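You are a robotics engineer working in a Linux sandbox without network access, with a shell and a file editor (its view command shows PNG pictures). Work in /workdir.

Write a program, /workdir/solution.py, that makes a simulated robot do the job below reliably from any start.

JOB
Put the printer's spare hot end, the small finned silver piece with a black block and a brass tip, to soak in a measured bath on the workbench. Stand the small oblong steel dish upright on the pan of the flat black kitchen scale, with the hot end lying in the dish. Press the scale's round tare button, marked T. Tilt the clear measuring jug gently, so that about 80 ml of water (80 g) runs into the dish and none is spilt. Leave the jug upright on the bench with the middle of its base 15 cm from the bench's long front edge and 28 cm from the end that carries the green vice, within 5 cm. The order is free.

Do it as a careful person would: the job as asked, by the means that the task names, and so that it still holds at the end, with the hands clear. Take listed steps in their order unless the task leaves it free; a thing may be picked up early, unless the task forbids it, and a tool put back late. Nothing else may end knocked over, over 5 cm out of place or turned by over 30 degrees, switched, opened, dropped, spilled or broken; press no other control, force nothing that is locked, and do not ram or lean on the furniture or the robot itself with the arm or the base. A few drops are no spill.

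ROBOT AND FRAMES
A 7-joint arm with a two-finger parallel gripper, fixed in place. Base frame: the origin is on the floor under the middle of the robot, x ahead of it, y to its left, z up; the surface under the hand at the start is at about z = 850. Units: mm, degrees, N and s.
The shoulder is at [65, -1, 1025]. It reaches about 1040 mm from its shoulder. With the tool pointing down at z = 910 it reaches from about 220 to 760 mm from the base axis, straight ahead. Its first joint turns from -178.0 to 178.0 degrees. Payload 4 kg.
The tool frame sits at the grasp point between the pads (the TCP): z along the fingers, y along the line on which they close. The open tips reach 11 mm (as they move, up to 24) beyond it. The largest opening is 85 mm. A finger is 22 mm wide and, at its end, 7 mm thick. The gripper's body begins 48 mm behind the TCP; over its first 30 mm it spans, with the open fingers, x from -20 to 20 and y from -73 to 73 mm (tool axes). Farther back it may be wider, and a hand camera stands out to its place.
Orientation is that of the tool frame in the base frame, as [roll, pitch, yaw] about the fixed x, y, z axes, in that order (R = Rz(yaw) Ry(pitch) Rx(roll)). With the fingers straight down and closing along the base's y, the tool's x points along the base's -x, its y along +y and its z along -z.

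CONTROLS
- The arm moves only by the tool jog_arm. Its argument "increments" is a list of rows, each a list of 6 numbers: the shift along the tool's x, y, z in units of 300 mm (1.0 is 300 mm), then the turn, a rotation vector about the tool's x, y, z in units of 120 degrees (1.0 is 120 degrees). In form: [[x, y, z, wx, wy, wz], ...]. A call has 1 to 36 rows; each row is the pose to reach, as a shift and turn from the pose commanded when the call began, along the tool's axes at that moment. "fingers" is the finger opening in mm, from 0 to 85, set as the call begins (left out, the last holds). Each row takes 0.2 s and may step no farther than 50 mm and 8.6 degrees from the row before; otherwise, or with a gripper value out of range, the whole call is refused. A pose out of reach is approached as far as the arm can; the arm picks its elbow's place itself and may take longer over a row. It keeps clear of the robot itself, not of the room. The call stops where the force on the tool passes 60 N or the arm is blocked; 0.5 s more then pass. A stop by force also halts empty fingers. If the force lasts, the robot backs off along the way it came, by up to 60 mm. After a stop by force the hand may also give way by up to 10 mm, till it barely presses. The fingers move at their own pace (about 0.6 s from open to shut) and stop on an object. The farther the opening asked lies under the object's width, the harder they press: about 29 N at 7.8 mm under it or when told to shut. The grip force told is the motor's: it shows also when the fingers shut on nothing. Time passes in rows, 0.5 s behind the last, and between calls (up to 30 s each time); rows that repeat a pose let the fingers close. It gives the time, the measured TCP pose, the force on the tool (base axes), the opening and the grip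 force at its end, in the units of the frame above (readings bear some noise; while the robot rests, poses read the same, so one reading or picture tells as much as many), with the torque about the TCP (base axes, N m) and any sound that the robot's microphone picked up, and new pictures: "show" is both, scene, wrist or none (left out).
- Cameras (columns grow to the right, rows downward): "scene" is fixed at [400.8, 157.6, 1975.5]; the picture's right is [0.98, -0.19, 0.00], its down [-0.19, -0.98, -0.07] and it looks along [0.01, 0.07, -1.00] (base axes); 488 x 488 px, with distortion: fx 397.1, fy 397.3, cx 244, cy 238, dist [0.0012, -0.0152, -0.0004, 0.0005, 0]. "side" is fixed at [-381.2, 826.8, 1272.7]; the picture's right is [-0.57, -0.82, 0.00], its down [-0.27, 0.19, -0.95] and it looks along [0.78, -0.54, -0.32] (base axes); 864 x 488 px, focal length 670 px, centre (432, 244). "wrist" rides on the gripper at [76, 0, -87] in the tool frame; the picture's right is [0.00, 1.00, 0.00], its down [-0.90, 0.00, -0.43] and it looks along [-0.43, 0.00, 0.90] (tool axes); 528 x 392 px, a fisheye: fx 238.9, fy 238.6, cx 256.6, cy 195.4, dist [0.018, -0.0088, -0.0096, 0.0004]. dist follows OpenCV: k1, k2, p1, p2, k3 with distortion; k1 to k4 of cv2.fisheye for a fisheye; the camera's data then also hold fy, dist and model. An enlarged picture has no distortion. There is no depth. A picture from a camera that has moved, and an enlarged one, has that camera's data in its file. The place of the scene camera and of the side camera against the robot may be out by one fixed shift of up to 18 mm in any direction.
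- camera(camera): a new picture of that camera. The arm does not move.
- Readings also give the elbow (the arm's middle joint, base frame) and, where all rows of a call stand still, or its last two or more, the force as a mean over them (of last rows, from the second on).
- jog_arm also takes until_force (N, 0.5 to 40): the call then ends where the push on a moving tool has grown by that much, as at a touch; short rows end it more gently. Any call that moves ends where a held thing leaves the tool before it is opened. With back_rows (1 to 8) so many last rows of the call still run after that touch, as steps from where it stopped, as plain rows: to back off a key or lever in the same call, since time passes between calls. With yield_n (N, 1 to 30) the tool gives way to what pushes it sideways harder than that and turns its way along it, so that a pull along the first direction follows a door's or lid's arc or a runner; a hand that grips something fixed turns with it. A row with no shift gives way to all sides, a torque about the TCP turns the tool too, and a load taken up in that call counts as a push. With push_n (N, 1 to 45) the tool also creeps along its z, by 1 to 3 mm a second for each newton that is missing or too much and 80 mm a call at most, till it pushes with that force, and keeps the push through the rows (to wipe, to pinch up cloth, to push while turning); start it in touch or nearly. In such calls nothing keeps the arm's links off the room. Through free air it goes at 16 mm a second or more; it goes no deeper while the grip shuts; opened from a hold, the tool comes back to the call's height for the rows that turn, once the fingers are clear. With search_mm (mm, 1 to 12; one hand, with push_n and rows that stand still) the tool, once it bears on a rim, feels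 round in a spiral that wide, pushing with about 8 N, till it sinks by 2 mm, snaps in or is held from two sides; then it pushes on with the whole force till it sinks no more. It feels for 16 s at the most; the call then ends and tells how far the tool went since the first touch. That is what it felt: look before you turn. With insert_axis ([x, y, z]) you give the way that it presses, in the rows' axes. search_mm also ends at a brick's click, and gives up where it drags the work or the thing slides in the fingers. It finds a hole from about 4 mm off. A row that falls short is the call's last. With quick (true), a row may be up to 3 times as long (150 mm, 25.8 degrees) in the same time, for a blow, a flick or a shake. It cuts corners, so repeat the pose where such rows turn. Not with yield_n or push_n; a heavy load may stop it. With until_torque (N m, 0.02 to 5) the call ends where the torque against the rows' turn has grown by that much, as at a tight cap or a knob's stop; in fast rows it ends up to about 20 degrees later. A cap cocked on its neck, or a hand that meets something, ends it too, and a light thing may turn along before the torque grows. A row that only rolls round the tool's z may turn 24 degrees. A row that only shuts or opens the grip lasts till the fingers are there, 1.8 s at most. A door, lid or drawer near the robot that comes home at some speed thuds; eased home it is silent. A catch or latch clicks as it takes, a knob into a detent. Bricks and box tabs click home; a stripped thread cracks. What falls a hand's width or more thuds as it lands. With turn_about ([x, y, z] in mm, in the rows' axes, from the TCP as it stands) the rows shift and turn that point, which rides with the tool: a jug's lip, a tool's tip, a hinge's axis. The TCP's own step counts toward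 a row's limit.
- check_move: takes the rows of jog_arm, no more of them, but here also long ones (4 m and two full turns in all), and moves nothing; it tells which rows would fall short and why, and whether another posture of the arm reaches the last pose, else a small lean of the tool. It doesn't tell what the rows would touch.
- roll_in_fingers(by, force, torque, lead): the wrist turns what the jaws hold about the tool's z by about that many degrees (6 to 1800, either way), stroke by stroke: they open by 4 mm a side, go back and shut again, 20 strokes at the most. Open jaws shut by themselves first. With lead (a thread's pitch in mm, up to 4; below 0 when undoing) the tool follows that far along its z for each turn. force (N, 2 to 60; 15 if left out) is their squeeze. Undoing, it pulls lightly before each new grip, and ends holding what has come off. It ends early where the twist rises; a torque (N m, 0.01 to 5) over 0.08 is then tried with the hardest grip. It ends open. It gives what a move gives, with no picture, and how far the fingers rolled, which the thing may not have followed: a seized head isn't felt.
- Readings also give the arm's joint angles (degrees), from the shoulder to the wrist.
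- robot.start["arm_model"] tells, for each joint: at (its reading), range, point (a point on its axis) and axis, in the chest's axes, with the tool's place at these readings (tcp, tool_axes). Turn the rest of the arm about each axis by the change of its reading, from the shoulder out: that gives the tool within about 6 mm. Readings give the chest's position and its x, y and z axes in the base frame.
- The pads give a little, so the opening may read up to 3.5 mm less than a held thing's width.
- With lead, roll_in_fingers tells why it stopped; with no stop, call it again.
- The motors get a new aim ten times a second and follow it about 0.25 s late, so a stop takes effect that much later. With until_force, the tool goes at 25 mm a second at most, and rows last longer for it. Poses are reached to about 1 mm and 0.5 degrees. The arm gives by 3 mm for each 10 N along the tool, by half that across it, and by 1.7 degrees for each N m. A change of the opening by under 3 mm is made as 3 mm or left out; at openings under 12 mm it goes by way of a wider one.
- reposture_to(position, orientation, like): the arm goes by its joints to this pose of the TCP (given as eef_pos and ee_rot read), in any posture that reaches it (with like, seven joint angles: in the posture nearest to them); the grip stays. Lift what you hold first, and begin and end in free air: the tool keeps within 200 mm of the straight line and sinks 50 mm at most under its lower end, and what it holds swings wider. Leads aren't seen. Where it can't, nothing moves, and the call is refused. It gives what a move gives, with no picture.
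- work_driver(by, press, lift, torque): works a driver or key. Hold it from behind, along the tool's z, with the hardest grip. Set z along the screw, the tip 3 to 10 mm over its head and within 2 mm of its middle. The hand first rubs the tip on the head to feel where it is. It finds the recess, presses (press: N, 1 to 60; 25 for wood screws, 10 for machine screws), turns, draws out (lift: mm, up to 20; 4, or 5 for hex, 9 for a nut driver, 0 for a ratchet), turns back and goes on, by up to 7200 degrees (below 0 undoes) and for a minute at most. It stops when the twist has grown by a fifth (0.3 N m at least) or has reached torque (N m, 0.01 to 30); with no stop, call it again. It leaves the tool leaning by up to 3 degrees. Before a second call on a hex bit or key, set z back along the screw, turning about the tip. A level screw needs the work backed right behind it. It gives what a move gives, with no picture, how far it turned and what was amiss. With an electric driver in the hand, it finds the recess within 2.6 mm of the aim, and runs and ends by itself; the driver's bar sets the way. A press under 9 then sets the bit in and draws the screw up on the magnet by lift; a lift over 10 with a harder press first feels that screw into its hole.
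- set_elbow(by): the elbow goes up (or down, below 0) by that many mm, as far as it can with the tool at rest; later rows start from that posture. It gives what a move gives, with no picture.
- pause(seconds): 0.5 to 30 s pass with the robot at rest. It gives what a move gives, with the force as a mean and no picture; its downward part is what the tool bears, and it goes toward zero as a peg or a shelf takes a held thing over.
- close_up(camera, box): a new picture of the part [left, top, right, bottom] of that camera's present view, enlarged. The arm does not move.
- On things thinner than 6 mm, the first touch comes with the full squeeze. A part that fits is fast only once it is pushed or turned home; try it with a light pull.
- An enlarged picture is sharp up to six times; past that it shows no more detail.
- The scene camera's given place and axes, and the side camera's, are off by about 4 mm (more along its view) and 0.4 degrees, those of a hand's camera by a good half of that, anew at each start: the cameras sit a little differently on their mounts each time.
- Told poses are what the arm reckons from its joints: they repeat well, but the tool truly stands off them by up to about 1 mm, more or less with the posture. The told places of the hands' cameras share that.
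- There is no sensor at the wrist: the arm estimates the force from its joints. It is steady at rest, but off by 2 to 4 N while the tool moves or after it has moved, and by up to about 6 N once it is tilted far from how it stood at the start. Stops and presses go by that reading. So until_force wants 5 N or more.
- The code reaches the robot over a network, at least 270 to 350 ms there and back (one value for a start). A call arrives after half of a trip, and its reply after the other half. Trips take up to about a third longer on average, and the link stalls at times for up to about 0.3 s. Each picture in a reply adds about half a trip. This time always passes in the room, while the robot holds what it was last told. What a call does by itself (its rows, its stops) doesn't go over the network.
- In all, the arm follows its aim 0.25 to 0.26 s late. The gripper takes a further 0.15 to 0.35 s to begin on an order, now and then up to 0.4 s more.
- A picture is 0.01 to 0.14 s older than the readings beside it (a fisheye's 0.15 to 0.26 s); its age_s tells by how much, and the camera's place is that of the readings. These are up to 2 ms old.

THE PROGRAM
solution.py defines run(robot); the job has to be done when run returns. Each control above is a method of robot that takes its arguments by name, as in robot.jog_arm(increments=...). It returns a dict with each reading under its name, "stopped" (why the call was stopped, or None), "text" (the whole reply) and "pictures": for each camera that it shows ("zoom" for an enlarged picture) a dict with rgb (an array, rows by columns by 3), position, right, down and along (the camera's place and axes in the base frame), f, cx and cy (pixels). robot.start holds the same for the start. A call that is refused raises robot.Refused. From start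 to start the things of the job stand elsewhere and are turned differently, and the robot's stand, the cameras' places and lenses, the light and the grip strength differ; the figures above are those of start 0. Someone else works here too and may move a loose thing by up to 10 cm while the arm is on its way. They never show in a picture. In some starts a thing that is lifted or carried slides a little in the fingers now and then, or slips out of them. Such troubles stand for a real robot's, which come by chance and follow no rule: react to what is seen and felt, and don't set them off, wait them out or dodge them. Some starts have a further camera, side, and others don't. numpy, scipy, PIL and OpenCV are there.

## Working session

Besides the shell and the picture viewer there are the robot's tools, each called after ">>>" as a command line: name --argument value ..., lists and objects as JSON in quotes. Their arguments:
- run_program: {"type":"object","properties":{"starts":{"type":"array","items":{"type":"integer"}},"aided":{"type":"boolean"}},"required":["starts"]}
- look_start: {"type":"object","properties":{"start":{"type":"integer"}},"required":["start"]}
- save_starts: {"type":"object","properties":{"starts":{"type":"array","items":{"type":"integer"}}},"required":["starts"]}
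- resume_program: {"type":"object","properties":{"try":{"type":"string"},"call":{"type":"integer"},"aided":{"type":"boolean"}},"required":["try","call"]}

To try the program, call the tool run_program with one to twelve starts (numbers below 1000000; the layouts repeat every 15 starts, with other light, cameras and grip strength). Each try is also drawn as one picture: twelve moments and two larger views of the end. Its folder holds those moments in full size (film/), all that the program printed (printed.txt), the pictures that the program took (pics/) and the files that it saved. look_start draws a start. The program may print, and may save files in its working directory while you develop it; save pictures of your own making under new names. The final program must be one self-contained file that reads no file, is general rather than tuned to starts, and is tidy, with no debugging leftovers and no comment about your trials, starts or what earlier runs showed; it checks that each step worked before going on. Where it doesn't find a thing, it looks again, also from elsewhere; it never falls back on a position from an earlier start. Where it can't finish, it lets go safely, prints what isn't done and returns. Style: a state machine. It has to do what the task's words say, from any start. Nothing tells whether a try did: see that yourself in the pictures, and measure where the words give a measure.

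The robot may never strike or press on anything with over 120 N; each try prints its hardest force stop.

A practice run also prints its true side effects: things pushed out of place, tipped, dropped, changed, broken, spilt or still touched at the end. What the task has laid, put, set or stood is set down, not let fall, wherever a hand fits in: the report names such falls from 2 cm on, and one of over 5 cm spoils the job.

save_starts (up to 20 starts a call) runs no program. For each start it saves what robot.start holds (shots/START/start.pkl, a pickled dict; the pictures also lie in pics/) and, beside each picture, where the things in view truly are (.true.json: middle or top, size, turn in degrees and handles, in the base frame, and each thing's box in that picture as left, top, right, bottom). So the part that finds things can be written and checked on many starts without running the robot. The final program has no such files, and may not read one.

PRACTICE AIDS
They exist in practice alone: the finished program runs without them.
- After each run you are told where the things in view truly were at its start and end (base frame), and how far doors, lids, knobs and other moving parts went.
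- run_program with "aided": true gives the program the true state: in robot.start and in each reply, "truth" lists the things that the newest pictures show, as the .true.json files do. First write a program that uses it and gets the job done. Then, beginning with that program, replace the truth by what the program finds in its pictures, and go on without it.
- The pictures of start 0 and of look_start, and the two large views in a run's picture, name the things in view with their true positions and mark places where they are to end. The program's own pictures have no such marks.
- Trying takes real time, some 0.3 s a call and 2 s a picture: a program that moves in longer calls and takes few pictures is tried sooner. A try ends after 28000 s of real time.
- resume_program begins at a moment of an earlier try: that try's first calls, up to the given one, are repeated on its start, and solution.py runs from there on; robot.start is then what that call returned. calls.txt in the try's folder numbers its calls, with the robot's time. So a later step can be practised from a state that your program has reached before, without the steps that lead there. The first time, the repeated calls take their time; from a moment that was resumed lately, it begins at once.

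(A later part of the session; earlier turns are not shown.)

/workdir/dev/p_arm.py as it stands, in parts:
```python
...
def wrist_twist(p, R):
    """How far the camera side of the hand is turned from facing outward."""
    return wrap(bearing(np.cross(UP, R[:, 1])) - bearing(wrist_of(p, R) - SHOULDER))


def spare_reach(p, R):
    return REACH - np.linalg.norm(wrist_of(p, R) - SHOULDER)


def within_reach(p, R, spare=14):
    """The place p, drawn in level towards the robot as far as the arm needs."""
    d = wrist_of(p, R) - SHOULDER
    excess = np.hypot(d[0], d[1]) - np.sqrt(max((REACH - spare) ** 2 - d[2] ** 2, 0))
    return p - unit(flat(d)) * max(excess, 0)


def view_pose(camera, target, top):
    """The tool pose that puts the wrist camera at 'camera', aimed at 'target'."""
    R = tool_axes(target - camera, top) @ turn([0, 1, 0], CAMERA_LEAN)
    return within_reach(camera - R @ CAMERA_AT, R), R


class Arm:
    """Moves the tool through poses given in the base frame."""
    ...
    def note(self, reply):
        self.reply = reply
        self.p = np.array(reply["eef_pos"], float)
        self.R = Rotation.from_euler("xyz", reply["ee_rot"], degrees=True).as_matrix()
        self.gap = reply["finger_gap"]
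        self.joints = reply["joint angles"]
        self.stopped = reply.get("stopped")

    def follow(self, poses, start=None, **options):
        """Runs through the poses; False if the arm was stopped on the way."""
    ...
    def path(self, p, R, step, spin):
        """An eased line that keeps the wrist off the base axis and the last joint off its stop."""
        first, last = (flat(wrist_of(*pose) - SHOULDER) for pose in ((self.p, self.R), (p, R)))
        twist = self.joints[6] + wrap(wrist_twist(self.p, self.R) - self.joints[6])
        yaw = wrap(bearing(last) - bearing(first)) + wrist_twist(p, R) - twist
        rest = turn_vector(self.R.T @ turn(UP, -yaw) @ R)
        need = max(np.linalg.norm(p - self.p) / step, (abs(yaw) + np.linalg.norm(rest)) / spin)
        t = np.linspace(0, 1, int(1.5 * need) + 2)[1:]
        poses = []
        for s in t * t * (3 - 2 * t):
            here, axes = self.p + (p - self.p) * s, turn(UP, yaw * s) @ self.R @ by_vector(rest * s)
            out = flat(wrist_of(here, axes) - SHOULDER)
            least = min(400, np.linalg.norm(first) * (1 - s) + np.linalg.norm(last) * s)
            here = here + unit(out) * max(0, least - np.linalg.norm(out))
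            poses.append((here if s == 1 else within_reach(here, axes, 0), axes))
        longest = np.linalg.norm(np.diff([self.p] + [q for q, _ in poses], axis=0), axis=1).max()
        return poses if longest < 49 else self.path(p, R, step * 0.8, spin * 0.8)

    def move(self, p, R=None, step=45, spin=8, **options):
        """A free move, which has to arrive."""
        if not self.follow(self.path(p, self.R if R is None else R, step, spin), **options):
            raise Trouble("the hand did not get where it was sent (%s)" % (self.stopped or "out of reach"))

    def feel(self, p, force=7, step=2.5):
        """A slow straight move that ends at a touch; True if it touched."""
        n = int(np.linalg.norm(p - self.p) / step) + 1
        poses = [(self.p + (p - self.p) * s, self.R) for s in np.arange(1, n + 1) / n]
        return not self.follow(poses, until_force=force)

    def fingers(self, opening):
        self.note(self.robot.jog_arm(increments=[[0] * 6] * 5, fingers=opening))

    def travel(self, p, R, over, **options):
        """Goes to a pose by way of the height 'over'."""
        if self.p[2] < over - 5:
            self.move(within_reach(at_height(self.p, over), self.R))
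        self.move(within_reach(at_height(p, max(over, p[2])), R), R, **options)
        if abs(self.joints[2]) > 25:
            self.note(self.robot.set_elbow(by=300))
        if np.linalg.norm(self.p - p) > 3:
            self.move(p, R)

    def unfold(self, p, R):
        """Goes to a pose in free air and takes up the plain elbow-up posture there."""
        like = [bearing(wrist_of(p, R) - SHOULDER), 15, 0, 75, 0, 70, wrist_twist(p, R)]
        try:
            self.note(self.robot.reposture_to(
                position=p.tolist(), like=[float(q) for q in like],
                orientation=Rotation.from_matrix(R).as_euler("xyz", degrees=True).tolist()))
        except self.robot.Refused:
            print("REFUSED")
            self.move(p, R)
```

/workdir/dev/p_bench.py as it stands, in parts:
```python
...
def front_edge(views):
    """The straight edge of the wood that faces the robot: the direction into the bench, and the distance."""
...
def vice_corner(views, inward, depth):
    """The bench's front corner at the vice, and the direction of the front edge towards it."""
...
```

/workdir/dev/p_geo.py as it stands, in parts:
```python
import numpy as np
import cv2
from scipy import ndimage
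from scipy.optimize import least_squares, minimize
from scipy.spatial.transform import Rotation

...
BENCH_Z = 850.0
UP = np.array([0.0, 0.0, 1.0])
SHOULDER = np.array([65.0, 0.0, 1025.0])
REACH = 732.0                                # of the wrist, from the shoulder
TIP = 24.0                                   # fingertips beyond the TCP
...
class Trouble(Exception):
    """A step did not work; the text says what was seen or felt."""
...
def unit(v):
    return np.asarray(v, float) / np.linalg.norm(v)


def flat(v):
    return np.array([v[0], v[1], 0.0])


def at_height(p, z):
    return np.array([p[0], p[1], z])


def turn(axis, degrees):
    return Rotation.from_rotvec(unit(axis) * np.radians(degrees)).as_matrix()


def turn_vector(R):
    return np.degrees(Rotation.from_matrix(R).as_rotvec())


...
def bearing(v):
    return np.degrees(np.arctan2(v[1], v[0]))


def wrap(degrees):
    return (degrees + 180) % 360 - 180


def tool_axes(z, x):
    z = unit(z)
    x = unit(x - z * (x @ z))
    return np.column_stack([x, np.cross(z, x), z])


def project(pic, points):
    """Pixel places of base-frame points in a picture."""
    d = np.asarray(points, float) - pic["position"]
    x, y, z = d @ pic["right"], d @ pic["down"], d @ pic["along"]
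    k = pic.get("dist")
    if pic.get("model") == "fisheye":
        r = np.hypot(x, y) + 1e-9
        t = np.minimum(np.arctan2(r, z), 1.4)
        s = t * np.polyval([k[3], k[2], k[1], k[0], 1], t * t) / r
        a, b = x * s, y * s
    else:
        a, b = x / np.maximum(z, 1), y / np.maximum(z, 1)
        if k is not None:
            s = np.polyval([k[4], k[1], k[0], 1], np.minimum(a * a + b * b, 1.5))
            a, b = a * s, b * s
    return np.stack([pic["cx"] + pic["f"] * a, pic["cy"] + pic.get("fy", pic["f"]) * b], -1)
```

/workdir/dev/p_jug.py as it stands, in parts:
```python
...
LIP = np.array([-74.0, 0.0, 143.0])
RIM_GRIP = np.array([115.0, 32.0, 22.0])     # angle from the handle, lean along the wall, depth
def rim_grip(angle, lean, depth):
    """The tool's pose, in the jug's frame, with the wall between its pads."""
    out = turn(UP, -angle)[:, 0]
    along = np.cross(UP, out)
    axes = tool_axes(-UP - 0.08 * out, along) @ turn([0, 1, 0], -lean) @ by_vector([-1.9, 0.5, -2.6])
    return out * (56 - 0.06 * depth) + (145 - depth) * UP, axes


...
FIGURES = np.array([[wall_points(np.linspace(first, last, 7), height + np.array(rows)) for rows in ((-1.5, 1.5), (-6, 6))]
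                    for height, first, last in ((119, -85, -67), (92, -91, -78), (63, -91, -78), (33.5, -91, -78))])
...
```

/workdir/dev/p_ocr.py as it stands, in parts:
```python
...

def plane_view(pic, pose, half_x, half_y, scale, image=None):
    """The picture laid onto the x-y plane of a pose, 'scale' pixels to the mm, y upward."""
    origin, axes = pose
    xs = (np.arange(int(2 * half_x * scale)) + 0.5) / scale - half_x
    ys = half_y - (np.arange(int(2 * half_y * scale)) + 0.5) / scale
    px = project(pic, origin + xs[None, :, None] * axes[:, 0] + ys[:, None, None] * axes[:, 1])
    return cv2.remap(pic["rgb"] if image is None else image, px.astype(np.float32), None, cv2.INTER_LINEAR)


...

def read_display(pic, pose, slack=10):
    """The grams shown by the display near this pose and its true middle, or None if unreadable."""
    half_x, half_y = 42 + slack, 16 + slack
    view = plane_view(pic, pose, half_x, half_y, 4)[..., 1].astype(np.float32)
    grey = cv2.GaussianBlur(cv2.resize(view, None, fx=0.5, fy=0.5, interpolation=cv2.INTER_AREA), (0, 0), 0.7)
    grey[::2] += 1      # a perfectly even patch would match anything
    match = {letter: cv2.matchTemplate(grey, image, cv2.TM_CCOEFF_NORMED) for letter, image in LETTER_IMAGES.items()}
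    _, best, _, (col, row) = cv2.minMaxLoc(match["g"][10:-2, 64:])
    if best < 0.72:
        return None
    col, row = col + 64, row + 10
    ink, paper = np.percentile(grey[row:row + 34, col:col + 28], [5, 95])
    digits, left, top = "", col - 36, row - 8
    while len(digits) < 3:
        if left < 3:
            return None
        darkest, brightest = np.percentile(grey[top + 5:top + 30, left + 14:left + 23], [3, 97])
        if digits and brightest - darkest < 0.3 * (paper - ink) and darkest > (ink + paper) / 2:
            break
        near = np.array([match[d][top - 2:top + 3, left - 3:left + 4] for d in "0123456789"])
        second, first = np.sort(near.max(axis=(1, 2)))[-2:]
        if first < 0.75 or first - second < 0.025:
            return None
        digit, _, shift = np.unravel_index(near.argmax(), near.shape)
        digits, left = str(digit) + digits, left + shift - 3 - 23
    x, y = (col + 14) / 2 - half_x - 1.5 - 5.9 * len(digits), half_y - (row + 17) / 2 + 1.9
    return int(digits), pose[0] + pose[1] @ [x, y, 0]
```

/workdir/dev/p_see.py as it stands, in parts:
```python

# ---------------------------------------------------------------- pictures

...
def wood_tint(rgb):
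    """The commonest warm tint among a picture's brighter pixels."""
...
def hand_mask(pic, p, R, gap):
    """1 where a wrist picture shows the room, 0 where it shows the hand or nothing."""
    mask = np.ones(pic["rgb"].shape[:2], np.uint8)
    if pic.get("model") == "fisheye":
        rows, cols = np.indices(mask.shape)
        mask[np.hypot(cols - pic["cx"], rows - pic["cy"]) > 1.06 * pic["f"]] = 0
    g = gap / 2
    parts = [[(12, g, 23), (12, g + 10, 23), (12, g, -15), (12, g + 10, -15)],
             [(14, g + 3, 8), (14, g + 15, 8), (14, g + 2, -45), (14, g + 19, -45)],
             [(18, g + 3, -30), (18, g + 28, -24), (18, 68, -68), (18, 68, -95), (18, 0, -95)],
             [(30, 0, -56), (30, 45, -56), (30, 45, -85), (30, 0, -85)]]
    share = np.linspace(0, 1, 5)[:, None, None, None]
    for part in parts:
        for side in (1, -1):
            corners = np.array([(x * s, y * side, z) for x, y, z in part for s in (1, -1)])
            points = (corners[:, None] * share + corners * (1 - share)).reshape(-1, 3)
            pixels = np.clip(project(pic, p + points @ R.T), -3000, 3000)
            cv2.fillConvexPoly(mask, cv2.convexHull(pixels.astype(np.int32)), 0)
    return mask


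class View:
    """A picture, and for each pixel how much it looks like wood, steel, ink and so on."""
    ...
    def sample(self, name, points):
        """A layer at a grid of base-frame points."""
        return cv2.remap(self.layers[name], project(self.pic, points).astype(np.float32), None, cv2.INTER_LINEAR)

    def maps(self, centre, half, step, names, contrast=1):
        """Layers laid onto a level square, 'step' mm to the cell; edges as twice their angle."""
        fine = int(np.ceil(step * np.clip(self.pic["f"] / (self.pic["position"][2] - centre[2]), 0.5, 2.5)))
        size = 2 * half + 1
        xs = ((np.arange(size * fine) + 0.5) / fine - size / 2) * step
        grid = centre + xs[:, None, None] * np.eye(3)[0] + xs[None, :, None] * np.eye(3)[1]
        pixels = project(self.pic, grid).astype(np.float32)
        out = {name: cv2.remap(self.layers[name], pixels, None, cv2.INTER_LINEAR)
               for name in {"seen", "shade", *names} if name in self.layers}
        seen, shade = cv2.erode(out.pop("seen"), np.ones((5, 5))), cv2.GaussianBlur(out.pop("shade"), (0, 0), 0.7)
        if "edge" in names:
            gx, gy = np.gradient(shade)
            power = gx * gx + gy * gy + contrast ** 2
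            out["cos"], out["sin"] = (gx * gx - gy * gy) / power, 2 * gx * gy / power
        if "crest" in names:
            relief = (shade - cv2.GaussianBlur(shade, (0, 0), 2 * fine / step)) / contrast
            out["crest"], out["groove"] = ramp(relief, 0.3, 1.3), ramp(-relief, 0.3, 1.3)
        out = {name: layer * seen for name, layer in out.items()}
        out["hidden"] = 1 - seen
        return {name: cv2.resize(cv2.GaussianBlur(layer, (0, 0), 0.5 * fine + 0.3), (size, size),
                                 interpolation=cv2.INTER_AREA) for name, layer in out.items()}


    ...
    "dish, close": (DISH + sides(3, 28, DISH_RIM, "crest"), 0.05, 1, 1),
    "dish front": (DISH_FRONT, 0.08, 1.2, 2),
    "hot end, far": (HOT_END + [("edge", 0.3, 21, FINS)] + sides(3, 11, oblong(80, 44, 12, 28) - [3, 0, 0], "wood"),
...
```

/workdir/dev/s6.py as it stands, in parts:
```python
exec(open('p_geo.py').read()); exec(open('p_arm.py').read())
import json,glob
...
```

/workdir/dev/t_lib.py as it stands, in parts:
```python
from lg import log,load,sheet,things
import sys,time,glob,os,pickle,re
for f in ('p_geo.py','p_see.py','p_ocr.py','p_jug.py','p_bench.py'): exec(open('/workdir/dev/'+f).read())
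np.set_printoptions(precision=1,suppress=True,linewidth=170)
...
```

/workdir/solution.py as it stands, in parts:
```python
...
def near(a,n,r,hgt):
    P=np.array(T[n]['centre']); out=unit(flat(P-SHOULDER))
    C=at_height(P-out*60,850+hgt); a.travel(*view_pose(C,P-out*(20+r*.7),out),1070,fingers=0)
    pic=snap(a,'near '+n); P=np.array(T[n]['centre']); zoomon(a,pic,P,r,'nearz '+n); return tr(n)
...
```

View /workdir/dev/m0.png

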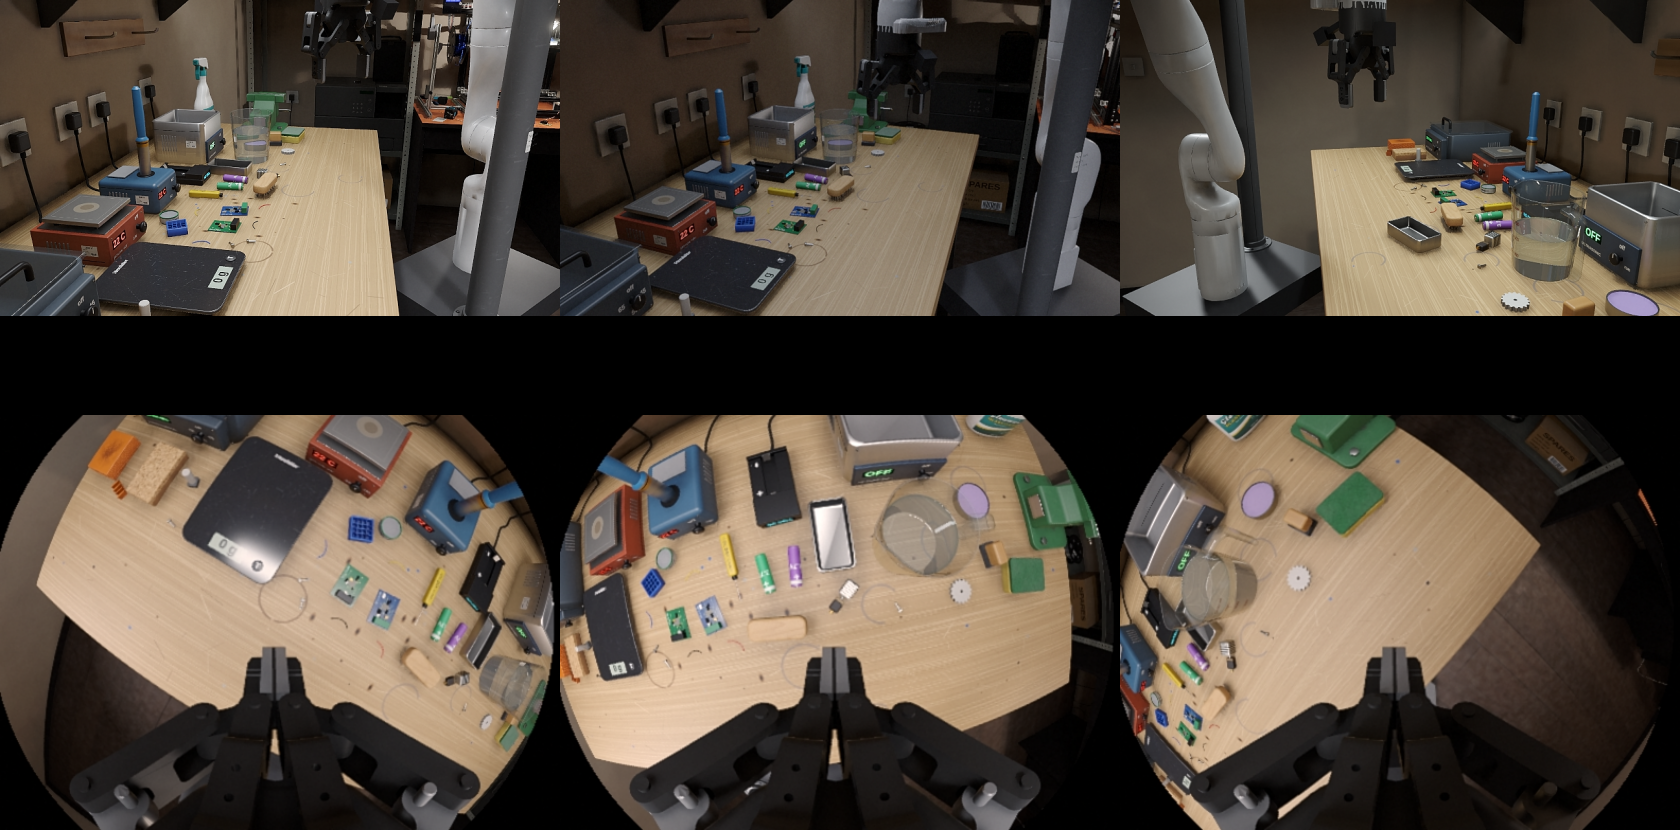

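```bash
cd /workdir/dev; cp p_geo.py p_geo_old.py; cp p_arm.py p_arm_old.py; cp p_ocr.py p_ocr_old.py; cp p_jug.py p_jug_old.py
python3 - <<'E'
import re
def sub(f,a,b):
    s=open(f).read(); assert s.count(a)==1,(f,a); open(f,'w').write(s.replace(a,b))
sub('p_geo.py','''import numpy as np
import cv2
from scipy import ndimage
from scipy.optimize import least_squares, minimize
''','''"""Stands the dish on the scale, lays the hot end in it, tares, pours 80 g of water and parks the jug."""
from collections import Counter
from itertools import product

import cv2
import numpy as np
from scipy import ndimage
''')
sub('p_geo.py','''UP = np.array([0.0, 0.0, 1.0])
''','''CLEAR_Z = BENCH_Z + 225                      # the empty hand travels at this height or above
X, Y, UP = np.eye(3)
''')
sub('p_geo.py','''def project(pic''','''def compose(pose, local):
    return pose[0] + pose[1] @ local[0], pose[1] @ local[1]


def inverse(pose):
    return -pose[0] @ pose[1], pose[1].T


def point_of(pose, point):
    return pose[0] + pose[1] @ point


def close_to(pose, other, half_x, half_y, degrees=180):
    """Whether 'other' stands within these bounds of a pose, along the pose's axes."""
    (x, y, _), axes = compose(inverse(pose), other)
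    return abs(x) <= half_x and abs(y) <= half_y and abs(bearing(axes[:, 0])) <= degrees


def off_axis(points, pose, first=0, last=0):
    """Level distances of points from a stretch of a pose's x axis."""
    x, y, _ = ((points - pose[0]) @ pose[1]).T
    return np.hypot(x - np.clip(x, first, last), y)


def project(pic''')
sub('p_arm.py','''        t = np.linspace(0, 1, int(1.5 * need) + 2)[1:]
''','''        spares = np.clip([spare_reach(self.p, self.R), spare_reach(p, R)], 0, 14)
        t = np.linspace(0, 1, int(1.5 * need) + 2)[1:]
''')
sub('p_arm.py','within_reach(here, axes, 0), axes))','within_reach(here, axes, spares @ [1 - s, s]), axes))')
s=open('p_arm.py').read(); i=s.index('    def travel('); j=s.index('    def unfold(')
s=s[:i]+'''    def rise(self):
        if self.p[2] < CLEAR_Z - 5:
            self.move(within_reach(at_height(self.p, CLEAR_Z), self.R))

    def travel(self, p, R, opening):
        """Goes to a pose by way of the clear height, and feels its way down from there."""
        self.rise()
        self.move(within_reach(at_height(p, max(CLEAR_Z, p[2])), R), R, fingers=opening)
        if abs(self.joints[2]) > 25:
            self.note(self.robot.set_elbow(by=300))
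        if p[2] < CLEAR_Z and self.feel(p, 8, 5):
            raise Trouble("the hand met something on its way down")

'''+s[j:].replace('            print("REFUSED")\n','')
open('p_arm.py','w').write(s)

sub('p_ocr.py','def plane_view(pic, pose, half_x, half_y, scale, image=None):','def plane_view(pic, pose, half_x, half_y, scale):')
sub('p_ocr.py','pic["rgb"] if image is None else image','pic["rgb"]')
sub('p_ocr.py','''def read_display(pic, pose, slack=10):
    """The grams shown by the display near this pose and its true middle, or None if unreadable."""
    half_x, half_y = 42 + slack, 16 + slack
    view = plane_view(pic, pose, half_x, half_y, 4)[..., 1].astype(np.float32)
''','''def read_display(pic, pose):
    """The grams shown by the display near this pose, or None if it is unreadable."""
    view = plane_view(pic, pose, 56, 30, 4)[..., 1].astype(np.float32)
''')
sub('p_ocr.py','''    x, y = (col + 14) / 2 - half_x - 1.5 - 5.9 * len(digits), half_y - (row + 17) / 2 + 1.9
    return int(digits), pose[0] + pose[1] @ [x, y, 0]
''','''    return int(digits)
''')
s=open('p_ocr.py').read(); s=s.replace('    match = {letter','    fits = {letter').replace('match["g"]','fits["g"]').replace('match[d]','fits[d]'); open('p_ocr.py','w').write(s)
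E
cat >> p_jug.py <<'E'


def held_jug(hand, rim, shift=0):
    """The jug's pose when the hand has this grip on its rim, shifted along the tool's axes."""
    return compose((hand[0] + hand[1] @ (np.zeros(3) + shift), hand[1]), inverse(rim_grip(*rim)))


def grid(spans, steps):
    return np.array(list(product(*(np.arange(-span, span + step / 2, step) for span, step in zip(spans, steps)))))


def pouring_pose(dish, tilt):
    """The tilted jug with its lip low over the dish; at steep tilts it swings, so that the display stays in view."""
    axes = turn(UP, -np.interp(tilt, [30, 55], [0, 25])) @ turn(Y, -tilt)
    height = 12 + (axes @ (LIP + 52 * X))[2] + np.interp(tilt, [20, 35, 65, 90], [30, 0, 0, 45])
    lip = np.array([-5, -np.interp(tilt, [30, 55], [0, 4]), height])
    return compose(dish, (lip - axes @ LIP, axes))
E
cat > p_job.py <<'E'


# -------------------------------------------------------------- the camera

PLACEMENT = ("position", "right", "down", "along")


def picture_in(reply):
    (pic,) = reply["pictures"].values()
    return dict(pic, **{key: np.array(pic[key], float) for key in PLACEMENT})


class Eye:
    """The wrist camera."""

    def __init__(self, robot, arm):
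        self.robot, self.arm, self.tint = robot, arm, None
        self.lens = self.picture()
        self.mount = {key: (self.lens[key] - arm.p * (key == "position")) @ arm.R for key in PLACEMENT}

    def picture(self, place=None, radius=None):
        """The whole picture, or an enlarged one of what lies within 'radius' of a place."""
        if place is None:
            return picture_in(self.robot.camera(camera="wrist"))
        lens = dict(self.lens, **{key: self.arm.R @ self.mount[key] + self.arm.p * (key == "position")
                                  for key in PLACEMENT})
        size = np.array(lens["rgb"].shape[1::-1])
        half = int(np.clip(lens["f"] * radius / np.linalg.norm(place - lens["position"]), 33, size[1] / 2 - 1))
        corner = np.clip(project(lens, place) - half, 0, size - 2 * half - 1).astype(int)
        return picture_in(self.robot.close_up(camera="wrist", box=np.r_[corner, corner + 2 * half].tolist()))

    def shot(self, place=None, radius=None):
        pic = self.picture(place, radius)
        return pic, hand_mask(pic, self.arm.p, self.arm.R, self.arm.gap)

    def view(self, place=None, radius=None):
        pic, seen = self.shot(place, radius)
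        return View(pic, self.tint, seen)


# --------------------------------------------------------------- the grips

# Balls that enclose the hand, in the tool frame: x, y, z, radius.
HAND = np.array([[0, 35, -25, 18], [0, -35, -25, 18], [0, 50, -60, 22], [0, -50, -60, 22], [0, 0, -100, 42],
                 [0, 0, -150, 45], [81, 0, -100, 26], [55, 20, -150, 28], [55, -20, -150, 28], [-35, 0, -100, 25]])

# name: the opening for the approach, and the least and the greatest gap of a good hold
FINGERS = {"dish": (22, 1, 7), "hot end": (38, 17, 27), "jug": (30, 3, 13)}

# name: where the fingertips may go (x, y) and how far the hand may roll; the dish is pinched by a long wall
PINCHES = {"dish": list(product((0, 30, -30), (29, -29), [0])),
           "hot end": list(product([-16], [0], (0, 6, -6, 11, -11)))}


def pinches(name):
    """Grips in a thing's frame: how awkward each is, the tool's pose to take it and that to put it down."""
    for (x, y, roll), facing, lean in product(PINCHES[name], (X, -X), (0, 12, -12, 22, -22)):
        tips = np.array([x, y, 9 + 0.1 * abs(lean)])
        both = [tool_axes(-UP, facing) @ turn(X, angle) @ turn(Y, lean) for angle in (roll, 0)]
        yield abs(x) / 5 + abs(roll) / 3 + abs(lean) / 3.5, *((tips - TIP * R[:, 2], R) for R in both)


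def fingertips(p, R, opening):
    return p + np.array(list(product((-9, 0, 9), (-opening / 2 - 4, opening / 2 + 4), [TIP]))) @ R.T


def room_by_jug(p, R, jug):
    balls = p + HAND[:, :3] @ R.T
    beside = np.minimum(off_axis(balls, jug) - 60, off_axis(balls, jug, -62, 88) - 14)
    above = balls[:, 2] - jug[0][2] - 145
    return (np.hypot(np.maximum(beside, 0), np.maximum(above, 0)) - HAND[:, 3]).min()


def reachable(p, R, headroom):
    return spare_reach(p + headroom * UP, R) > 0 and abs(wrist_twist(p, R)) < 150


# ----------------------------------------------------------------- the job

GRAMS, ENOUGH, TOO_MUCH = 80, 76, 90
FROM_VICE_END, FROM_FRONT = 280, 150
LANE = 170              # things are carried this far from the front edge, in front of the clutter
HOVER, LIFT = 55, 44

# In the scale's frame (x to the right of its display, y away from it) and in the dish's.
DISH_SPOT = (np.array([0, 28, 18]), np.eye(3))
DISPLAY = (np.array([0, -86, 18]), np.eye(3))
TARE_BUTTON = np.array([55.5, -86, 21])
HOT_END_SPOT = (np.array([-10, 0, 4]), turn(UP, 180))

# name: the radius and the height of a close look, and the least scores from high above and from near by
LOOKS = {"scale": (170, 18, 0.62, None), "dish": (100, 28, 0.62, 0.53),
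         "hot end": (70, 15, 0.68, 0.62), "jug": (125, 110, 0.48, None)}

# Rounds of lookouts: the camera's distance from the shoulder, and its bearings from straight into the bench.
ROUNDS = [(540, (50, 17, -17, -50)), (430, (66, 33, 0, -33, -66)), (580, (62, 35, 0, -35, -62))]

STEPS = {"dish": "the dish is not standing on the pan", "hot end": "the hot end is not lying in the dish",
         "tare": "the scale is not tared", "water": "the dish does not hold about %d g of water" % GRAMS,
         "jug": "the jug is not standing at its place"}


class Job:
    """A state machine: each state is a method that returns the next state, or raises Trouble."""

    def __init__(self, robot):
        self.robot, self.arm = robot, Arm(robot)
        self.eye = Eye(robot, self.arm)
        self.visits, self.done = Counter(), dict.fromkeys(STEPS, False)
        self.inward = self.front = self.jug_place = None
        self.rounds, self.wide_shots, self.lookouts = 0, [], []
        self.poses, self.sights = {}, {}        # where each thing was last known to be, and the view of it
        self.tried = []                         # tool poses at which a grip has failed
        self.held = self.grip = None            # the thing in the hand, and the tool's pose in its frame
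        self.rim = self.rim_shift = self.rim_gap = self.tilt = None
        self.laid = self.pressed = self.poured = False

    def run(self):
        state = self.survey
        while state:
            self.visits[state] += 1
            if self.visits[state] > {self.inspect: 30, self.recover: 14}.get(state, 8):
                state = self.give_up
            try:
                state = state()
            except (Trouble, self.robot.Refused) as trouble:
                print("%s: %s" % (state.__name__.replace("_", " "), trouble))
                state = self.report if state == self.give_up else self.recover

    # ------------------------------------------------------------ states

    def survey(self):
        """Finds the bench and the jug's place on it."""
        if self.inward is None:
            if self.visits[self.survey] > 1:
                swing = turn(UP, -40 * np.sign(bearing(self.arm.p) + 10))
                self.arm.move(SHOULDER + swing @ (self.arm.p - SHOULDER), swing @ self.arm.R)
            pic = picture_in(self.robot.camera(camera="scene"))
            self.inward, self.front = front_edge([View(pic, wood_tint(pic["rgb"]))])
        self.look_out()
        views = [View(pic, self.eye.tint, seen) for pic, seen in self.wide_shots]
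        corner, along = vice_corner(views, self.inward, self.front)
        self.jug_place = corner - FROM_VICE_END * along + FROM_FRONT * self.inward
        return self.inspect

    def inspect(self):
        """Looks at how things stand, and chooses the first step that is still open."""
        if "jug" not in self.poses:
            self.find("jug")
        scale = self.find("scale")
        if self.poured:
            grams = self.weigh()
            self.done["water"] = ENOUGH - 2 <= grams <= TOO_MUCH
            if grams >= ENOUGH - 2:
                return self.check_jug
        dish = self.find("dish")
        self.done["dish"] = close_to(compose(scale, DISH_SPOT), dish, 15, 17, 10)
        if self.poured:
            return self.fetch_jug
        hot_end = self.find("hot end", dish[0] if self.laid else None)
        self.done["hot end"] = self.laid = close_to(dish, hot_end, 29, 20)
        if not self.done["dish"]:
            return self.fetch_dish
        if not self.done["hot end"]:
            return self.fetch_hot_end
        self.done["tare"] = self.pressed and self.weigh() <= 1
        return self.fetch_jug if self.done["tare"] else self.tare

    def fetch_dish(self):
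        spot = compose(self.poses["scale"], DISH_SPOT)
        return self.set_dish if self.pick("dish", [spot, (spot[0], spot[1] @ turn(UP, 180))]) else self.fetch_jug

    def set_dish(self):
        p, R = compose(self.target, self.grip)
        self.carry(p + 36 * UP, R)
        self.lower(p, 14)
        self.release(FINGERS["dish"][0])
        return self.inspect

    def fetch_hot_end(self):
        return self.lay_hot_end if self.pick("hot end", [compose(self.poses["dish"], HOT_END_SPOT)]) else self.fetch_jug

    def lay_hot_end(self):
        """Lowers the hot end into the dish, and lets go only if the dish is still under it."""
        p, R = compose(compose(self.poses["dish"], HOT_END_SPOT), self.grip)
        self.carry(p + LIFT * UP, R)
        if self.has_moved("dish", 70):
            return self.lay_hot_end
        p, R = compose(compose(self.poses["dish"], HOT_END_SPOT), self.grip)
        self.arm.move(p + LIFT * UP, R)
        self.lower(p, 14)
        if self.has_moved("dish", 70):
            return self.lay_hot_end
        self.release(self.arm.gap + 5)
        self.laid = True
        return self.inspect

    def tare(self):
        scale = self.poses["scale"]
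        touch = point_of(scale, TARE_BUTTON) + TIP * UP
        self.arm.travel(touch + 14 * UP, tool_axes(-UP, scale[1][:, 1]), opening=0)
        self.pressed = self.arm.feel(touch - 7 * UP, 7, 2)
        self.arm.move(self.arm.p + 40 * UP)
        return self.inspect

    def fetch_jug(self):
        """Takes the jug by its rim: to pour, or else just to move it to its place."""
        p, R = compose(self.find("jug"), rim_grip(*RIM_GRIP))
        if not reachable(p, R, 0):
            raise Trouble("the jug is out of reach")
        self.arm.travel(within_reach(p + 60 * UP, R), R, FINGERS["jug"][0])
        self.pinch("jug", p)
        self.rim, self.rim_gap = RIM_GRIP, self.arm.gap
        shifts = grid((7, 7, 7), (1, 1, 1))
        scores = figure_scores(self.see_figures(), [held_jug(self.hand(), self.rim, shift) for shift in shifts])
        if scores.max() < 0.2:
            self.open_and_rise(FINGERS["jug"][0])
            raise Trouble("the jug does not sit between the fingers as it should")
        self.rim_shift = shifts[(scores - 0.001 * np.linalg.norm(shifts, axis=1)).argmax()]
        self.held, self.grip, self.done["jug"] = "jug", rim_grip(*self.rim), False
        self.arm.move(within_reach(p + 36 * UP, R, 5), step=8)
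        ready = self.done["tare"] and self.done["hot end"] and not self.done["water"]
        return self.bring_jug if ready else self.set_jug

    def bring_jug(self):
        """Holds the jug over the dish, tilted less than it takes to pour, and checks both."""
        dish = self.poses["dish"]
        self.carry(*compose(pouring_pose(dish, 0), self.grip))
        self.tilt = 0
        for tilt in (0, 14, 22):
            self.tip_to(tilt)
            self.track_jug()
            self.arm.move(*self.pouring_hand(tilt), step=10, spin=2)
        if self.rim[2] < 12 or abs(self.rim[1] - RIM_GRIP[1]) > 15:
            raise Trouble("the jug has slid too far in the fingers")
        score, place, yaw = match(self.eye.view(), "dish front", dish[0], 45, bearing(dish[1][:, 0]), 24)[0]
        if score < 0.58 or not close_to(dish, (place, turn(UP, yaw)), 16, 12, 12):
            raise Trouble("I do not see the dish under the jug's lip")
        return self.pour

    def pour(self):
        """Tilts on in small steps, slower as the display nears the weight, and back just before it is reached."""
        first = grams = self.read_twice()
        if grams >= ENOUGH:
            return self.set_jug
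        time, flow, unread = self.arm.reply["time"], 0, 0
        while grams + 2.1 * flow < GRAMS - 1.2 and unread < 2 and self.tilt < 85:
            step = np.clip((GRAMS + 7 - grams - 4 * flow) / 44, -1, 1.3 if grams < first + 2 else 0.9)
            self.tip_to(self.tilt + (0 if unread else step))
            if abs(self.arm.gap - self.rim_gap) > 0.6:
                self.follow_slide()
            reading, passed = self.read(), self.arm.reply["time"] - time
            unread = unread + 1 if reading is None or not -3 <= reading - grams <= 40 * passed else 0
            if unread:
                reading = grams + flow * passed
            flow, grams, time = max(reading - grams, 0) / passed, reading, time + passed
            self.poured = self.poured or grams > 1
        self.tip_back(9.5)
        if unread >= 2 or grams < first + 2:
            raise Trouble("I cannot read the display" if unread else "no water arrives in the dish")
        if self.read_twice() >= ENOUGH:
            return self.set_jug
        self.tip_to(self.tilt + 4)
        return self.pour

    def set_jug(self):
        if self.tilt is not None:
            self.tip_to(0)
            self.tilt = None
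        jug = held_jug(self.hand(), self.rim)
        place = (self.jug_place, turn(UP, bearing(jug[1][:, 0])))
        p, R = compose(place, self.grip)
        self.carry(p + 34 * UP, R)
        self.track_jug()
        p, R = compose(place, self.grip)
        self.arm.move(p + 22 * UP, R, step=10, spin=2)
        self.lower(p, 20)
        self.release(FINGERS["jug"][0])
        return self.inspect

    def check_jug(self):
        self.done["jug"] = np.linalg.norm(self.find("jug")[0] - self.jug_place) < 25
        return self.report if self.done["jug"] else self.fetch_jug

    def recover(self):
        """Puts down what is still held, so that the job can be taken up again with a free hand."""
        self.notice_loss()
        if self.held == "jug":
            return self.set_jug
        if self.held:
            self.put_aside()
        self.arm.rise()
        return self.survey if self.jug_place is None else self.inspect

    def give_up(self):
        self.notice_loss()
        if self.held:
            self.put_aside()
        self.arm.rise()
        return self.report

    def report(self):
        open_steps = [text for step, text in STEPS.items() if not self.done[step]]
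        print("Not done: %s." % "; ".join(open_steps) if open_steps else "The job is done.")

    # ----------------------------------------------------------- finding

    def in_front(self, place, depth):
        """The place, drawn forward if it lies more than 'depth' behind the bench's front edge."""
        return place - self.inward * max(0, place @ self.inward - self.front - depth)

    def look_out(self):
        """Pictures the whole bench from a round of high places."""
        distance, bearings = ROUNDS[self.rounds % len(ROUNDS)]
        outs = [turn(UP, angle) @ self.inward for angle in bearings]
        if (outs[-1] - outs[0]) @ (self.arm.p - SHOULDER) > 0:
            outs.reverse()
        shots = []
        for out in outs:
            camera = at_height(SHOULDER + distance * out, BENCH_Z + 410)
            target = at_height(camera - 57 * out, BENCH_Z)
            p, R = view_pose(self.in_front(camera, 370), target, out)
            if not self.wide_shots:
                self.arm.unfold(p, R)
            self.arm.travel(p, R, opening=0)
            self.wide_shots.append(self.eye.shot())
            shots.append(self.eye.shot(target + 85 * out, 255))
        self.eye.tint = wood_tint(np.vstack([pic["rgb"] for pic, _ in self.wide_shots]))
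        self.lookouts = [View(pic, self.eye.tint, seen) for pic, seen in shots]
        self.rounds += 1

    def guesses(self, name):
        """The likeliest places for a thing, by the last round of lookouts; the best one twice."""
        fits = [fit for view in self.lookouts
                for fit in match(view, name + ", far", at_height(view.pic["position"], BENCH_Z), 330, count=3)]
        places = []
        for _, place, _ in sorted(fits, key=lambda fit: -fit[0]):
            on_bench = 0 < place @ self.inward - self.front < 560 and np.linalg.norm(place - SHOULDER) < 920
            if on_bench and all(np.linalg.norm(place - other) > 50 for other in places):
                places.append(place)
        return places[:1] + places[:3]

    def find(self, name, expected=None):
        """A thing's pose: it is sought where it should be, and then all over the bench."""
        if expected is None and name in self.poses:
            expected = self.poses[name][0]
        places = self.guesses(name) if expected is None else [expected] * 3
        for search in range(3):
            if search:
                self.look_out()
                places = self.guesses(name)
            if any(self.look_for(name, place, attempt) for attempt, place in enumerate(places)):
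                return self.poses[name]
        raise Trouble("I do not find the " + name)

    def look_down_at(self, place, radius, attempt):
        """Takes the camera high over a place, to another side at each attempt."""
        out = unit(flat(place - SHOULDER))
        side = turn(UP, (0, 75, -75, 30)[attempt % 4]) @ out
        camera = self.in_front(at_height(place - (100 if attempt else 60) * side, BENCH_Z + 400), 370)
        self.arm.travel(*view_pose(camera, place - 0.7 * radius * out, out), opening=0)

    def look_for(self, name, place, attempt):
        """Looks closely at a place, then at the likeliest spots round it."""
        radius, height, least, _ = LOOKS[name]
        self.look_down_at(place, radius, attempt)
        wide = None
        for shape in (None, name + ", far", name):
            spot = self.resting(name, place)
            if shape:
                wide = wide or self.eye.view(spot + height * UP, radius + 110)
                spot = self.resting(name, match(wide, shape, spot, 120)[0][1])
            if self.recognise(name, self.eye.view(spot + height * UP, radius), spot, 40, least):
                return True
        return False

    def resting(self, name, place):
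        """The place, at the height of what a thing would rest on there."""
        z = BENCH_Z
        if name in ("dish", "hot end") and close_to(self.poses["scale"], (place, np.eye(3)), 85, 110):
            z += DISH_SPOT[0][2]
        if name == "hot end" and close_to(self.poses["dish"], (place, np.eye(3)), 55, 28):
            z += HOT_END_SPOT[0][2]
        return at_height(place, z)

    def recognise(self, name, view, place, reach, least):
        """Notes a thing's pose if the view shows it near this place."""
        score, place, yaw = locate(view, name, place, reach)
        if score < least:
            return False
        axes = turn(UP, yaw)
        if name == "dish" and axes[:, 0] @ self.poses.get("dish", self.poses["scale"])[1][:, 0] < 0:
            axes = turn(UP, yaw + 180)
        self.poses[name], self.sights[name] = (self.resting(name, place), axes), view
        return True

    def has_moved(self, name, reach):
        """Looks at a thing from near by, and tells whether it has left its last known pose."""
        before = self.poses[name]
        if not self.recognise(name, self.eye.view(), before[0], reach, LOOKS[name][3]):
            raise Trouble("the %s is not where I last saw it" % name)
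        return not close_to(before, self.poses[name], 10, 10, 8)

    def read(self):
        display = compose(self.poses["scale"], DISPLAY)
        return read_display(self.eye.picture(display[0], 52), display)

    def read_twice(self):
        """The display's reading, once it is steady."""
        last = self.read()
        for _ in range(4):
            self.arm.note(self.robot.pause(seconds=1))
            reading = self.read()
            if None not in (last, reading) and abs(reading - last) <= 1:
                return reading
            last = reading
        raise Trouble("I cannot read the display")

    def weigh(self):
        for attempt in range(4):
            self.look_down_at(point_of(self.poses["scale"], DISPLAY[0]), 60, attempt)
            if self.read() is not None:
                return self.read_twice()
        raise Trouble("I cannot read the display")

    # ---------------------------------------------------------- handling

    def hand(self):
        return self.arm.p, self.arm.R

    def choose_grip(self, name, targets):
        """The best way to take a thing to one of the target poses: (room by the jug, take, give, target)."""
        ways = []
        for (cost, take, give), target in product(pinches(name), targets):
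            (p, R), there = compose(self.poses[name], take), compose(target, give)
            if not (reachable(p, R, HOVER) and reachable(*there, LIFT)):
                continue
            room, tips = room_by_jug(p, R, self.poses["jug"]), fingertips(p, R, FINGERS[name][0])
            cost += abs(wrist_twist(p, R)) / 30 + abs(wrist_twist(*there)) / 40 - min(room, 15) + 30 * (room < 0)
            cost -= 20 * self.sights[name].sample("wood", tips[None]).mean()
            if name == "dish":
                cost += 3 * max(0, 18 - off_axis(tips, self.poses["hot end"], -25, 25).min())
            cost += sum(20 * np.exp(-np.linalg.norm(p - q) / 25 - np.linalg.norm(turn_vector(R.T @ S)) / 30)
                        for q, S in self.tried)
            ways.append((cost, room, take, give, target))
        if not ways:
            raise Trouble("the %s is out of reach" % name)
        return min(ways, key=lambda way: way[0])[1:]

    def pick(self, name, targets):
        """Grips and lifts the dish or the hot end; False if the jug has to be moved out of the way first."""
        for _ in range(3):
            room, take, give, self.target = self.choose_grip(name, targets)
            if room < 0 and np.linalg.norm(self.poses["jug"][0] - self.jug_place) > 50:
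                return False
            p, R = compose(self.poses[name], take)
            self.tried.append((p, R))
            self.arm.travel(p + HOVER * UP, R, FINGERS[name][0])
            if not self.has_moved(name, 110):
                break
            self.tried.pop()
        else:
            raise Trouble("the %s does not stay where it is" % name)
        pose = self.poses[name]
        p, R = compose(pose, take)
        self.arm.move(p + 38 * UP, R, step=15, spin=3)
        self.pinch(name, p)
        score, place, yaw = locate(self.eye.view(), name, pose[0], 36, bearing(pose[1][:, 0]), 12)
        if score < 0.47 or not close_to(pose, (place, turn(UP, yaw)), 12, 10):
            self.open_and_rise(FINGERS[name][0])
            raise Trouble("the %s does not sit between the fingers as it should" % name)
        self.tried.pop()
        self.held, self.grip = name, give
        self.arm.move(p + LIFT * UP, step=15)
        return True

    def pinch(self, name, p):
        """Feels its way down to the grasp point, shuts the fingers and checks their gap."""
        opening, least, most = FINGERS[name]
        if self.arm.feel(p, step=5):
            self.arm.move(within_reach(p + 60 * UP, self.arm.R), step=15)
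            raise Trouble("the fingers met something on their way down to the " + name)
        self.arm.fingers(0)
        if not least <= self.arm.gap <= most:
            gap = self.arm.gap
            self.open_and_rise(opening)
            raise Trouble("the fingers shut to %.0f mm, which is not the %s" % (gap, name))

    def carry(self, p, R):
        """Takes what is held to a tool pose: low, and by way of the lane unless that is near."""
        step = 25 if self.held == "jug" else 45
        depth = LANE - 90 * (self.held == "jug")        # the jug's middle lies behind the hand
        if np.linalg.norm(flat(p - self.arm.p)) > 160:
            low = BENCH_Z + (36 if self.held == "jug" else LIFT + 2) + self.grip[0][2]
            leave, enter = self.in_front(self.arm.p, depth), self.in_front(p, depth)
            if self.arm.p[2] > low + 10:
                self.arm.move(self.arm.p + (leave - self.arm.p) / 2, step=step)
            self.arm.move(at_height(leave, low), step=step)
            self.arm.move(at_height(enter, low), R, step=step)
            if p[2] > low + 10:
                self.arm.move((enter + p) / 2, step=step)
        elif p[2] > self.arm.p[2] + 5:
            self.arm.move(at_height(self.arm.p, p[2]), step=15)
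        self.arm.move(p, R, step=step)

    def lower(self, p, early):
        """Lowers what is held until it rests, which it has to do no more than 'early' above p."""
        touched = self.arm.feel(p - 12 * UP, 6)
        if self.arm.gap < 0.8:
            raise Trouble("the %s has left the fingers" % self.held)
        if not touched or self.arm.p[2] > p[2] + early:
            miss = self.arm.p[2] - p[2]
            self.arm.move(self.arm.p + 25 * UP, step=15)
            raise Trouble("the %s does not come to rest where it should (%+.0f mm)" % (self.held, miss))

    def open_and_rise(self, opening):
        self.arm.fingers(opening)
        self.arm.move(self.arm.p + 24 * UP, step=10)
        self.arm.move(within_reach(self.arm.p + 32 * UP, self.arm.R, 5), step=20)

    def release(self, opening):
        self.poses[self.held] = compose(self.hand(), inverse(self.grip))
        self.held = None
        self.open_and_rise(opening)

    def notice_loss(self):
        """If the fingers have lost what they held, it is sought under the hand."""
        if self.held and self.arm.gap < 0.8:
            self.poses[self.held] = compose(self.hand(), inverse(self.grip))
            self.held = self.tilt = None

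    def put_aside(self):
        """Sets what is held down on the lane."""
        if self.tilt is not None:
            self.tip_to(0)
            self.tilt = None
        clear = max(self.arm.p[2], self.resting(self.held, self.arm.p)[2] + LIFT + self.grip[0][2])
        self.arm.move(at_height(self.arm.p, clear), step=15)
        self.arm.move(self.in_front(self.arm.p, LANE - 90 * (self.held == "jug")), step=25)
        self.arm.feel(at_height(self.arm.p, BENCH_Z + self.grip[0][2] - 15), 6)
        self.release(FINGERS[self.held][0])

    # ----------------------------------------------------------- pouring

    def see_figures(self):
        return self.eye.view(point_of(held_jug(self.hand(), self.rim), FIGURES.reshape(-1, 3).mean(axis=0)), 70)

    def track_jug(self):
        """Measures by its graduation how the jug now sits between the fingers."""
        view, rim = self.see_figures(), self.rim
        for spans, steps in (((12, 16, 10), (3, 2, 2)), ((3, 2, 2), (1, 0.5, 0.5))):
            rims = rim + grid(spans, steps)
            scores = figure_scores(view, [held_jug(self.hand(), trial, self.rim_shift) for trial in rims])
            rim = rims[(scores - 0.003 * np.linalg.norm(rims - self.rim, axis=1)).argmax()]
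        if scores.max() > 0.2:
            self.rim, self.grip = rim, rim_grip(*rim)
        self.rim_gap = self.arm.gap

    def pouring_hand(self, tilt):
        return compose(pouring_pose(self.poses["dish"], tilt), self.grip)

    def tip_through(self, tilts):
        start, self.tilt = self.pouring_hand(self.tilt), tilts[-1]
        if not self.arm.follow([self.pouring_hand(tilt) for tilt in tilts], start):
            self.tilt = np.degrees(np.arccos(held_jug(self.hand(), self.rim)[1][2, 2].clip(-1, 1)))
            raise Trouble("the jug did not tilt as it should (%s)" % (self.arm.stopped or "out of reach"))

    def tip_to(self, tilt):
        self.tip_through(np.linspace(self.tilt, tilt, int(abs(tilt - self.tilt) / 1.5) + 3)[1:])

    def tip_back(self, by):
        """Cuts the stream off."""
        self.tip_through(self.tilt - by * np.array([0.16, 0.42, 0.68, 0.85, 0.95, 1]))

    def follow_slide(self):
        """Brings the lip back over the dish after a slide, with the jug a little less tilted than it is now."""
        self.track_jug()
        self.tilt = min(self.tilt, np.degrees(np.arcsin(held_jug(self.hand(), self.rim)[1][2, 0]))) - 1.5
        self.arm.move(*self.pouring_hand(self.tilt), step=5, spin=2)


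def run(robot):
    Job(robot).run()
E
cat > harness.py <<'E'


# ======================= DEV HARNESS =======================
import pickle, builtins, time as _time, traceback
_OUT=open('out.txt','w'); _LOG=[]; _T={}; _J=[None]
np.set_printoptions(precision=1, suppress=True, linewidth=170)
def dbg(*a): _OUT.write(' '.join(map(str,a))+'\n'); _OUT.flush()
def print(*a): dbg('!!',*a); builtins.print(*a)
_pin=picture_in
_TN={'scale':'kitchen scale','dish':'steel dish','hot end':'spare hot end','jug':'measuring jug'}
def picture_in(reply):
    pic=_pin(reply); q=dict(pic); q['png']=cv2.imencode('.png',q.pop('rgb'))[1]; tr={t['name']:t for t in reply.get('truth',[])}; _T.update(tr)
    f=sys._getframe(1); names=[]
    while f: names.append(f.f_code.co_name); f=f.f_back
    tag='/'.join(n for n in names[::-1] if n in vars(Job) and n not in ('run',)); j=_J[0]
    _LOG.append(dict(tag='%d %s'%(len(_LOG),tag),cam=list(reply['pictures'])[0],pic=q,truth=tr,p=j and j.arm.p,R=j and j.arm.R,gap=j and j.arm.gap,tint=j and j.eye.tint,poses=j and dict(j.poses)))
    return pic
import sys
_loc=locate
def locate(view,shape,centre,reach,*a):
    r=_loc(view,shape,centre,reach,*a); t=_T.get(_TN[shape]); e=''
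    if t and 'yaw' in t:
        c=np.array(t['centre'],float)-(13.5*turn(UP,t['yaw'])[:,0] if shape=='jug' else 0); dy=wrap(r[2]-t['yaw']); dy=wrap(2*dy)/2 if shape=='dish' else dy
        e='err %s %.0f'%((turn(UP,-t['yaw'])@(r[1]-c))[:2],dy)
    dbg('    #%d %s locate %s %.2f'%(len(_LOG)-1,sys._getframe(2).f_code.co_name,shape,r[0]),r[1],round(r[2]),'off %.0f'%np.linalg.norm(r[1]-centre),e); return r
_m=match
def match(view,shape,*a,**k):
    r=_m(view,shape,*a,**k)
    if shape=='dish front': dbg('    #%d dish front %.2f'%(len(_LOG)-1,r[0][0]),turn(UP,-a[2])@(r[0][1]-a[0]),r[0][2]-a[2])
    return r
_fs=figure_scores
def figure_scores(v,P):
    r=_fs(v,P); dbg('    #%d figures %.2f'%(len(_LOG)-1,r.max())); return r
def _wrapm(name,show):
    f=getattr(Job,name)
    def g(self,*a,**k):
        if show=='state': dbg('== %s t=%.0f cpu=%.0f'%(name,self.arm.reply['time'],_time.process_time()),self.arm.p,'gap',self.arm.gap,'q',np.round(self.arm.joints))
        r=f(self,*a,**k)
        if callable(show): dbg('    '+name,show(self,r,a))
        return r
    g.__name__=name; setattr(Job,name,g)
for _n in 'survey inspect fetch_dish set_dish fetch_hot_end lay_hot_end tare fetch_jug bring_jug pour set_jug check_jug recover give_up report'.split(): _wrapm(_n,'state')
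_wrapm('read',lambda s,r,a:'#%d %s tilt %s t %.1f gap %.1f'%(len(_LOG)-1,r,s.tilt and round(s.tilt,1),s.arm.reply['time'],s.arm.gap))
_wrapm('track_jug',lambda s,r,a:(s.rim,s.rim_shift,s.arm.gap))
_wrapm('lower',lambda s,r,a:'early %.1f gap %.1f'%(s.arm.p[2]-a[0][2],s.arm.gap))
_wrapm('pinch',lambda s,r,a:'gap %.1f'%s.arm.gap)
_wrapm('choose_grip',lambda s,r,a:'room %.0f'%r[0]+str(r[1][0])+str(r[1][1][:,2]*100))
_wrapm('guesses',lambda s,r,a:(a[0],np.array(r)[1:,:2].tolist()))
def run(robot):
    try:
        j=Job(robot); _J[0]=j; j.run(); dbg('goal',j.jug_place)
    except Exception: dbg(traceback.format_exc()); raise
    finally: pickle.dump(_LOG,open('log.pkl','wb'))
E
cat > build.sh <<'E'
#!/bin/bash
cd /workdir/dev; cat p_geo.py p_arm.py p_see.py p_bench.py p_ocr.py p_jug.py p_job.py > pure.py
if [ "$1" = pure ]; then cp pure.py ../solution.py; else cat pure.py harness.py "$@" > ../solution.py; fi
python3 -m pyflakes pure.py 2>/dev/null; python3 -c "import ast;ast.parse(open('/workdir/solution.py').read())"; wc -l ../solution.py
E
chmod +x build.sh; sed -i 's/^import sys,time,glob,os,pickle,re/import sys,time,glob,os,pickle,re\nfrom scipy.optimize import least_squares/' t_lib.py; ./build.sh; python3 - <<'E'
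exec(open('/workdir/dev/pure.py').read())
np.set_printoptions(precision=1,suppress=True)
for th in (0,20,35,45,55,70,85):
    o,Q=pouring_pose((np.array([0,0,868.]),np.eye(3)),th); c,s=np.cos(np.radians(th)),np.sin(np.radians(th))
    print(th,o+Q@LIP,880+143*c-22*s+np.interp(th,[20,35],[30,0]),o+Q@[-51,0,0],np.degrees(np.arcsin(Q[2,0])))
E
```

```text
1229 ../solution.py
0 [  -5.    0. 1053.] 1053.0 [ 18.   0. 910.] 0.0
20 [  -5.     0.  1036.9] 1036.8516016192202 [ 65.5   0.  910.3] 19.999999999999996
35 [ -5.   -0.8 984.5] 984.5200607336028 [ 95.5  -9.6 880.6] 35.00000000000001
45 [ -5.   -2.4 965.6] 965.5599205235723 [108.4 -32.8 880.7] 45.00000000000001
55 [ -5.  -4. 944.] 944.0000854238418 [113.1 -59.1 880.8] 55.0
70 [ -5.   -4.  917.2] 908.2356428382807 [123.9 -64.1 889.9] 70.0
85 [ -5.   -4.  906.5] 870.5469878548967 [125.9 -65.1 917. ] 84.99999999999994
```

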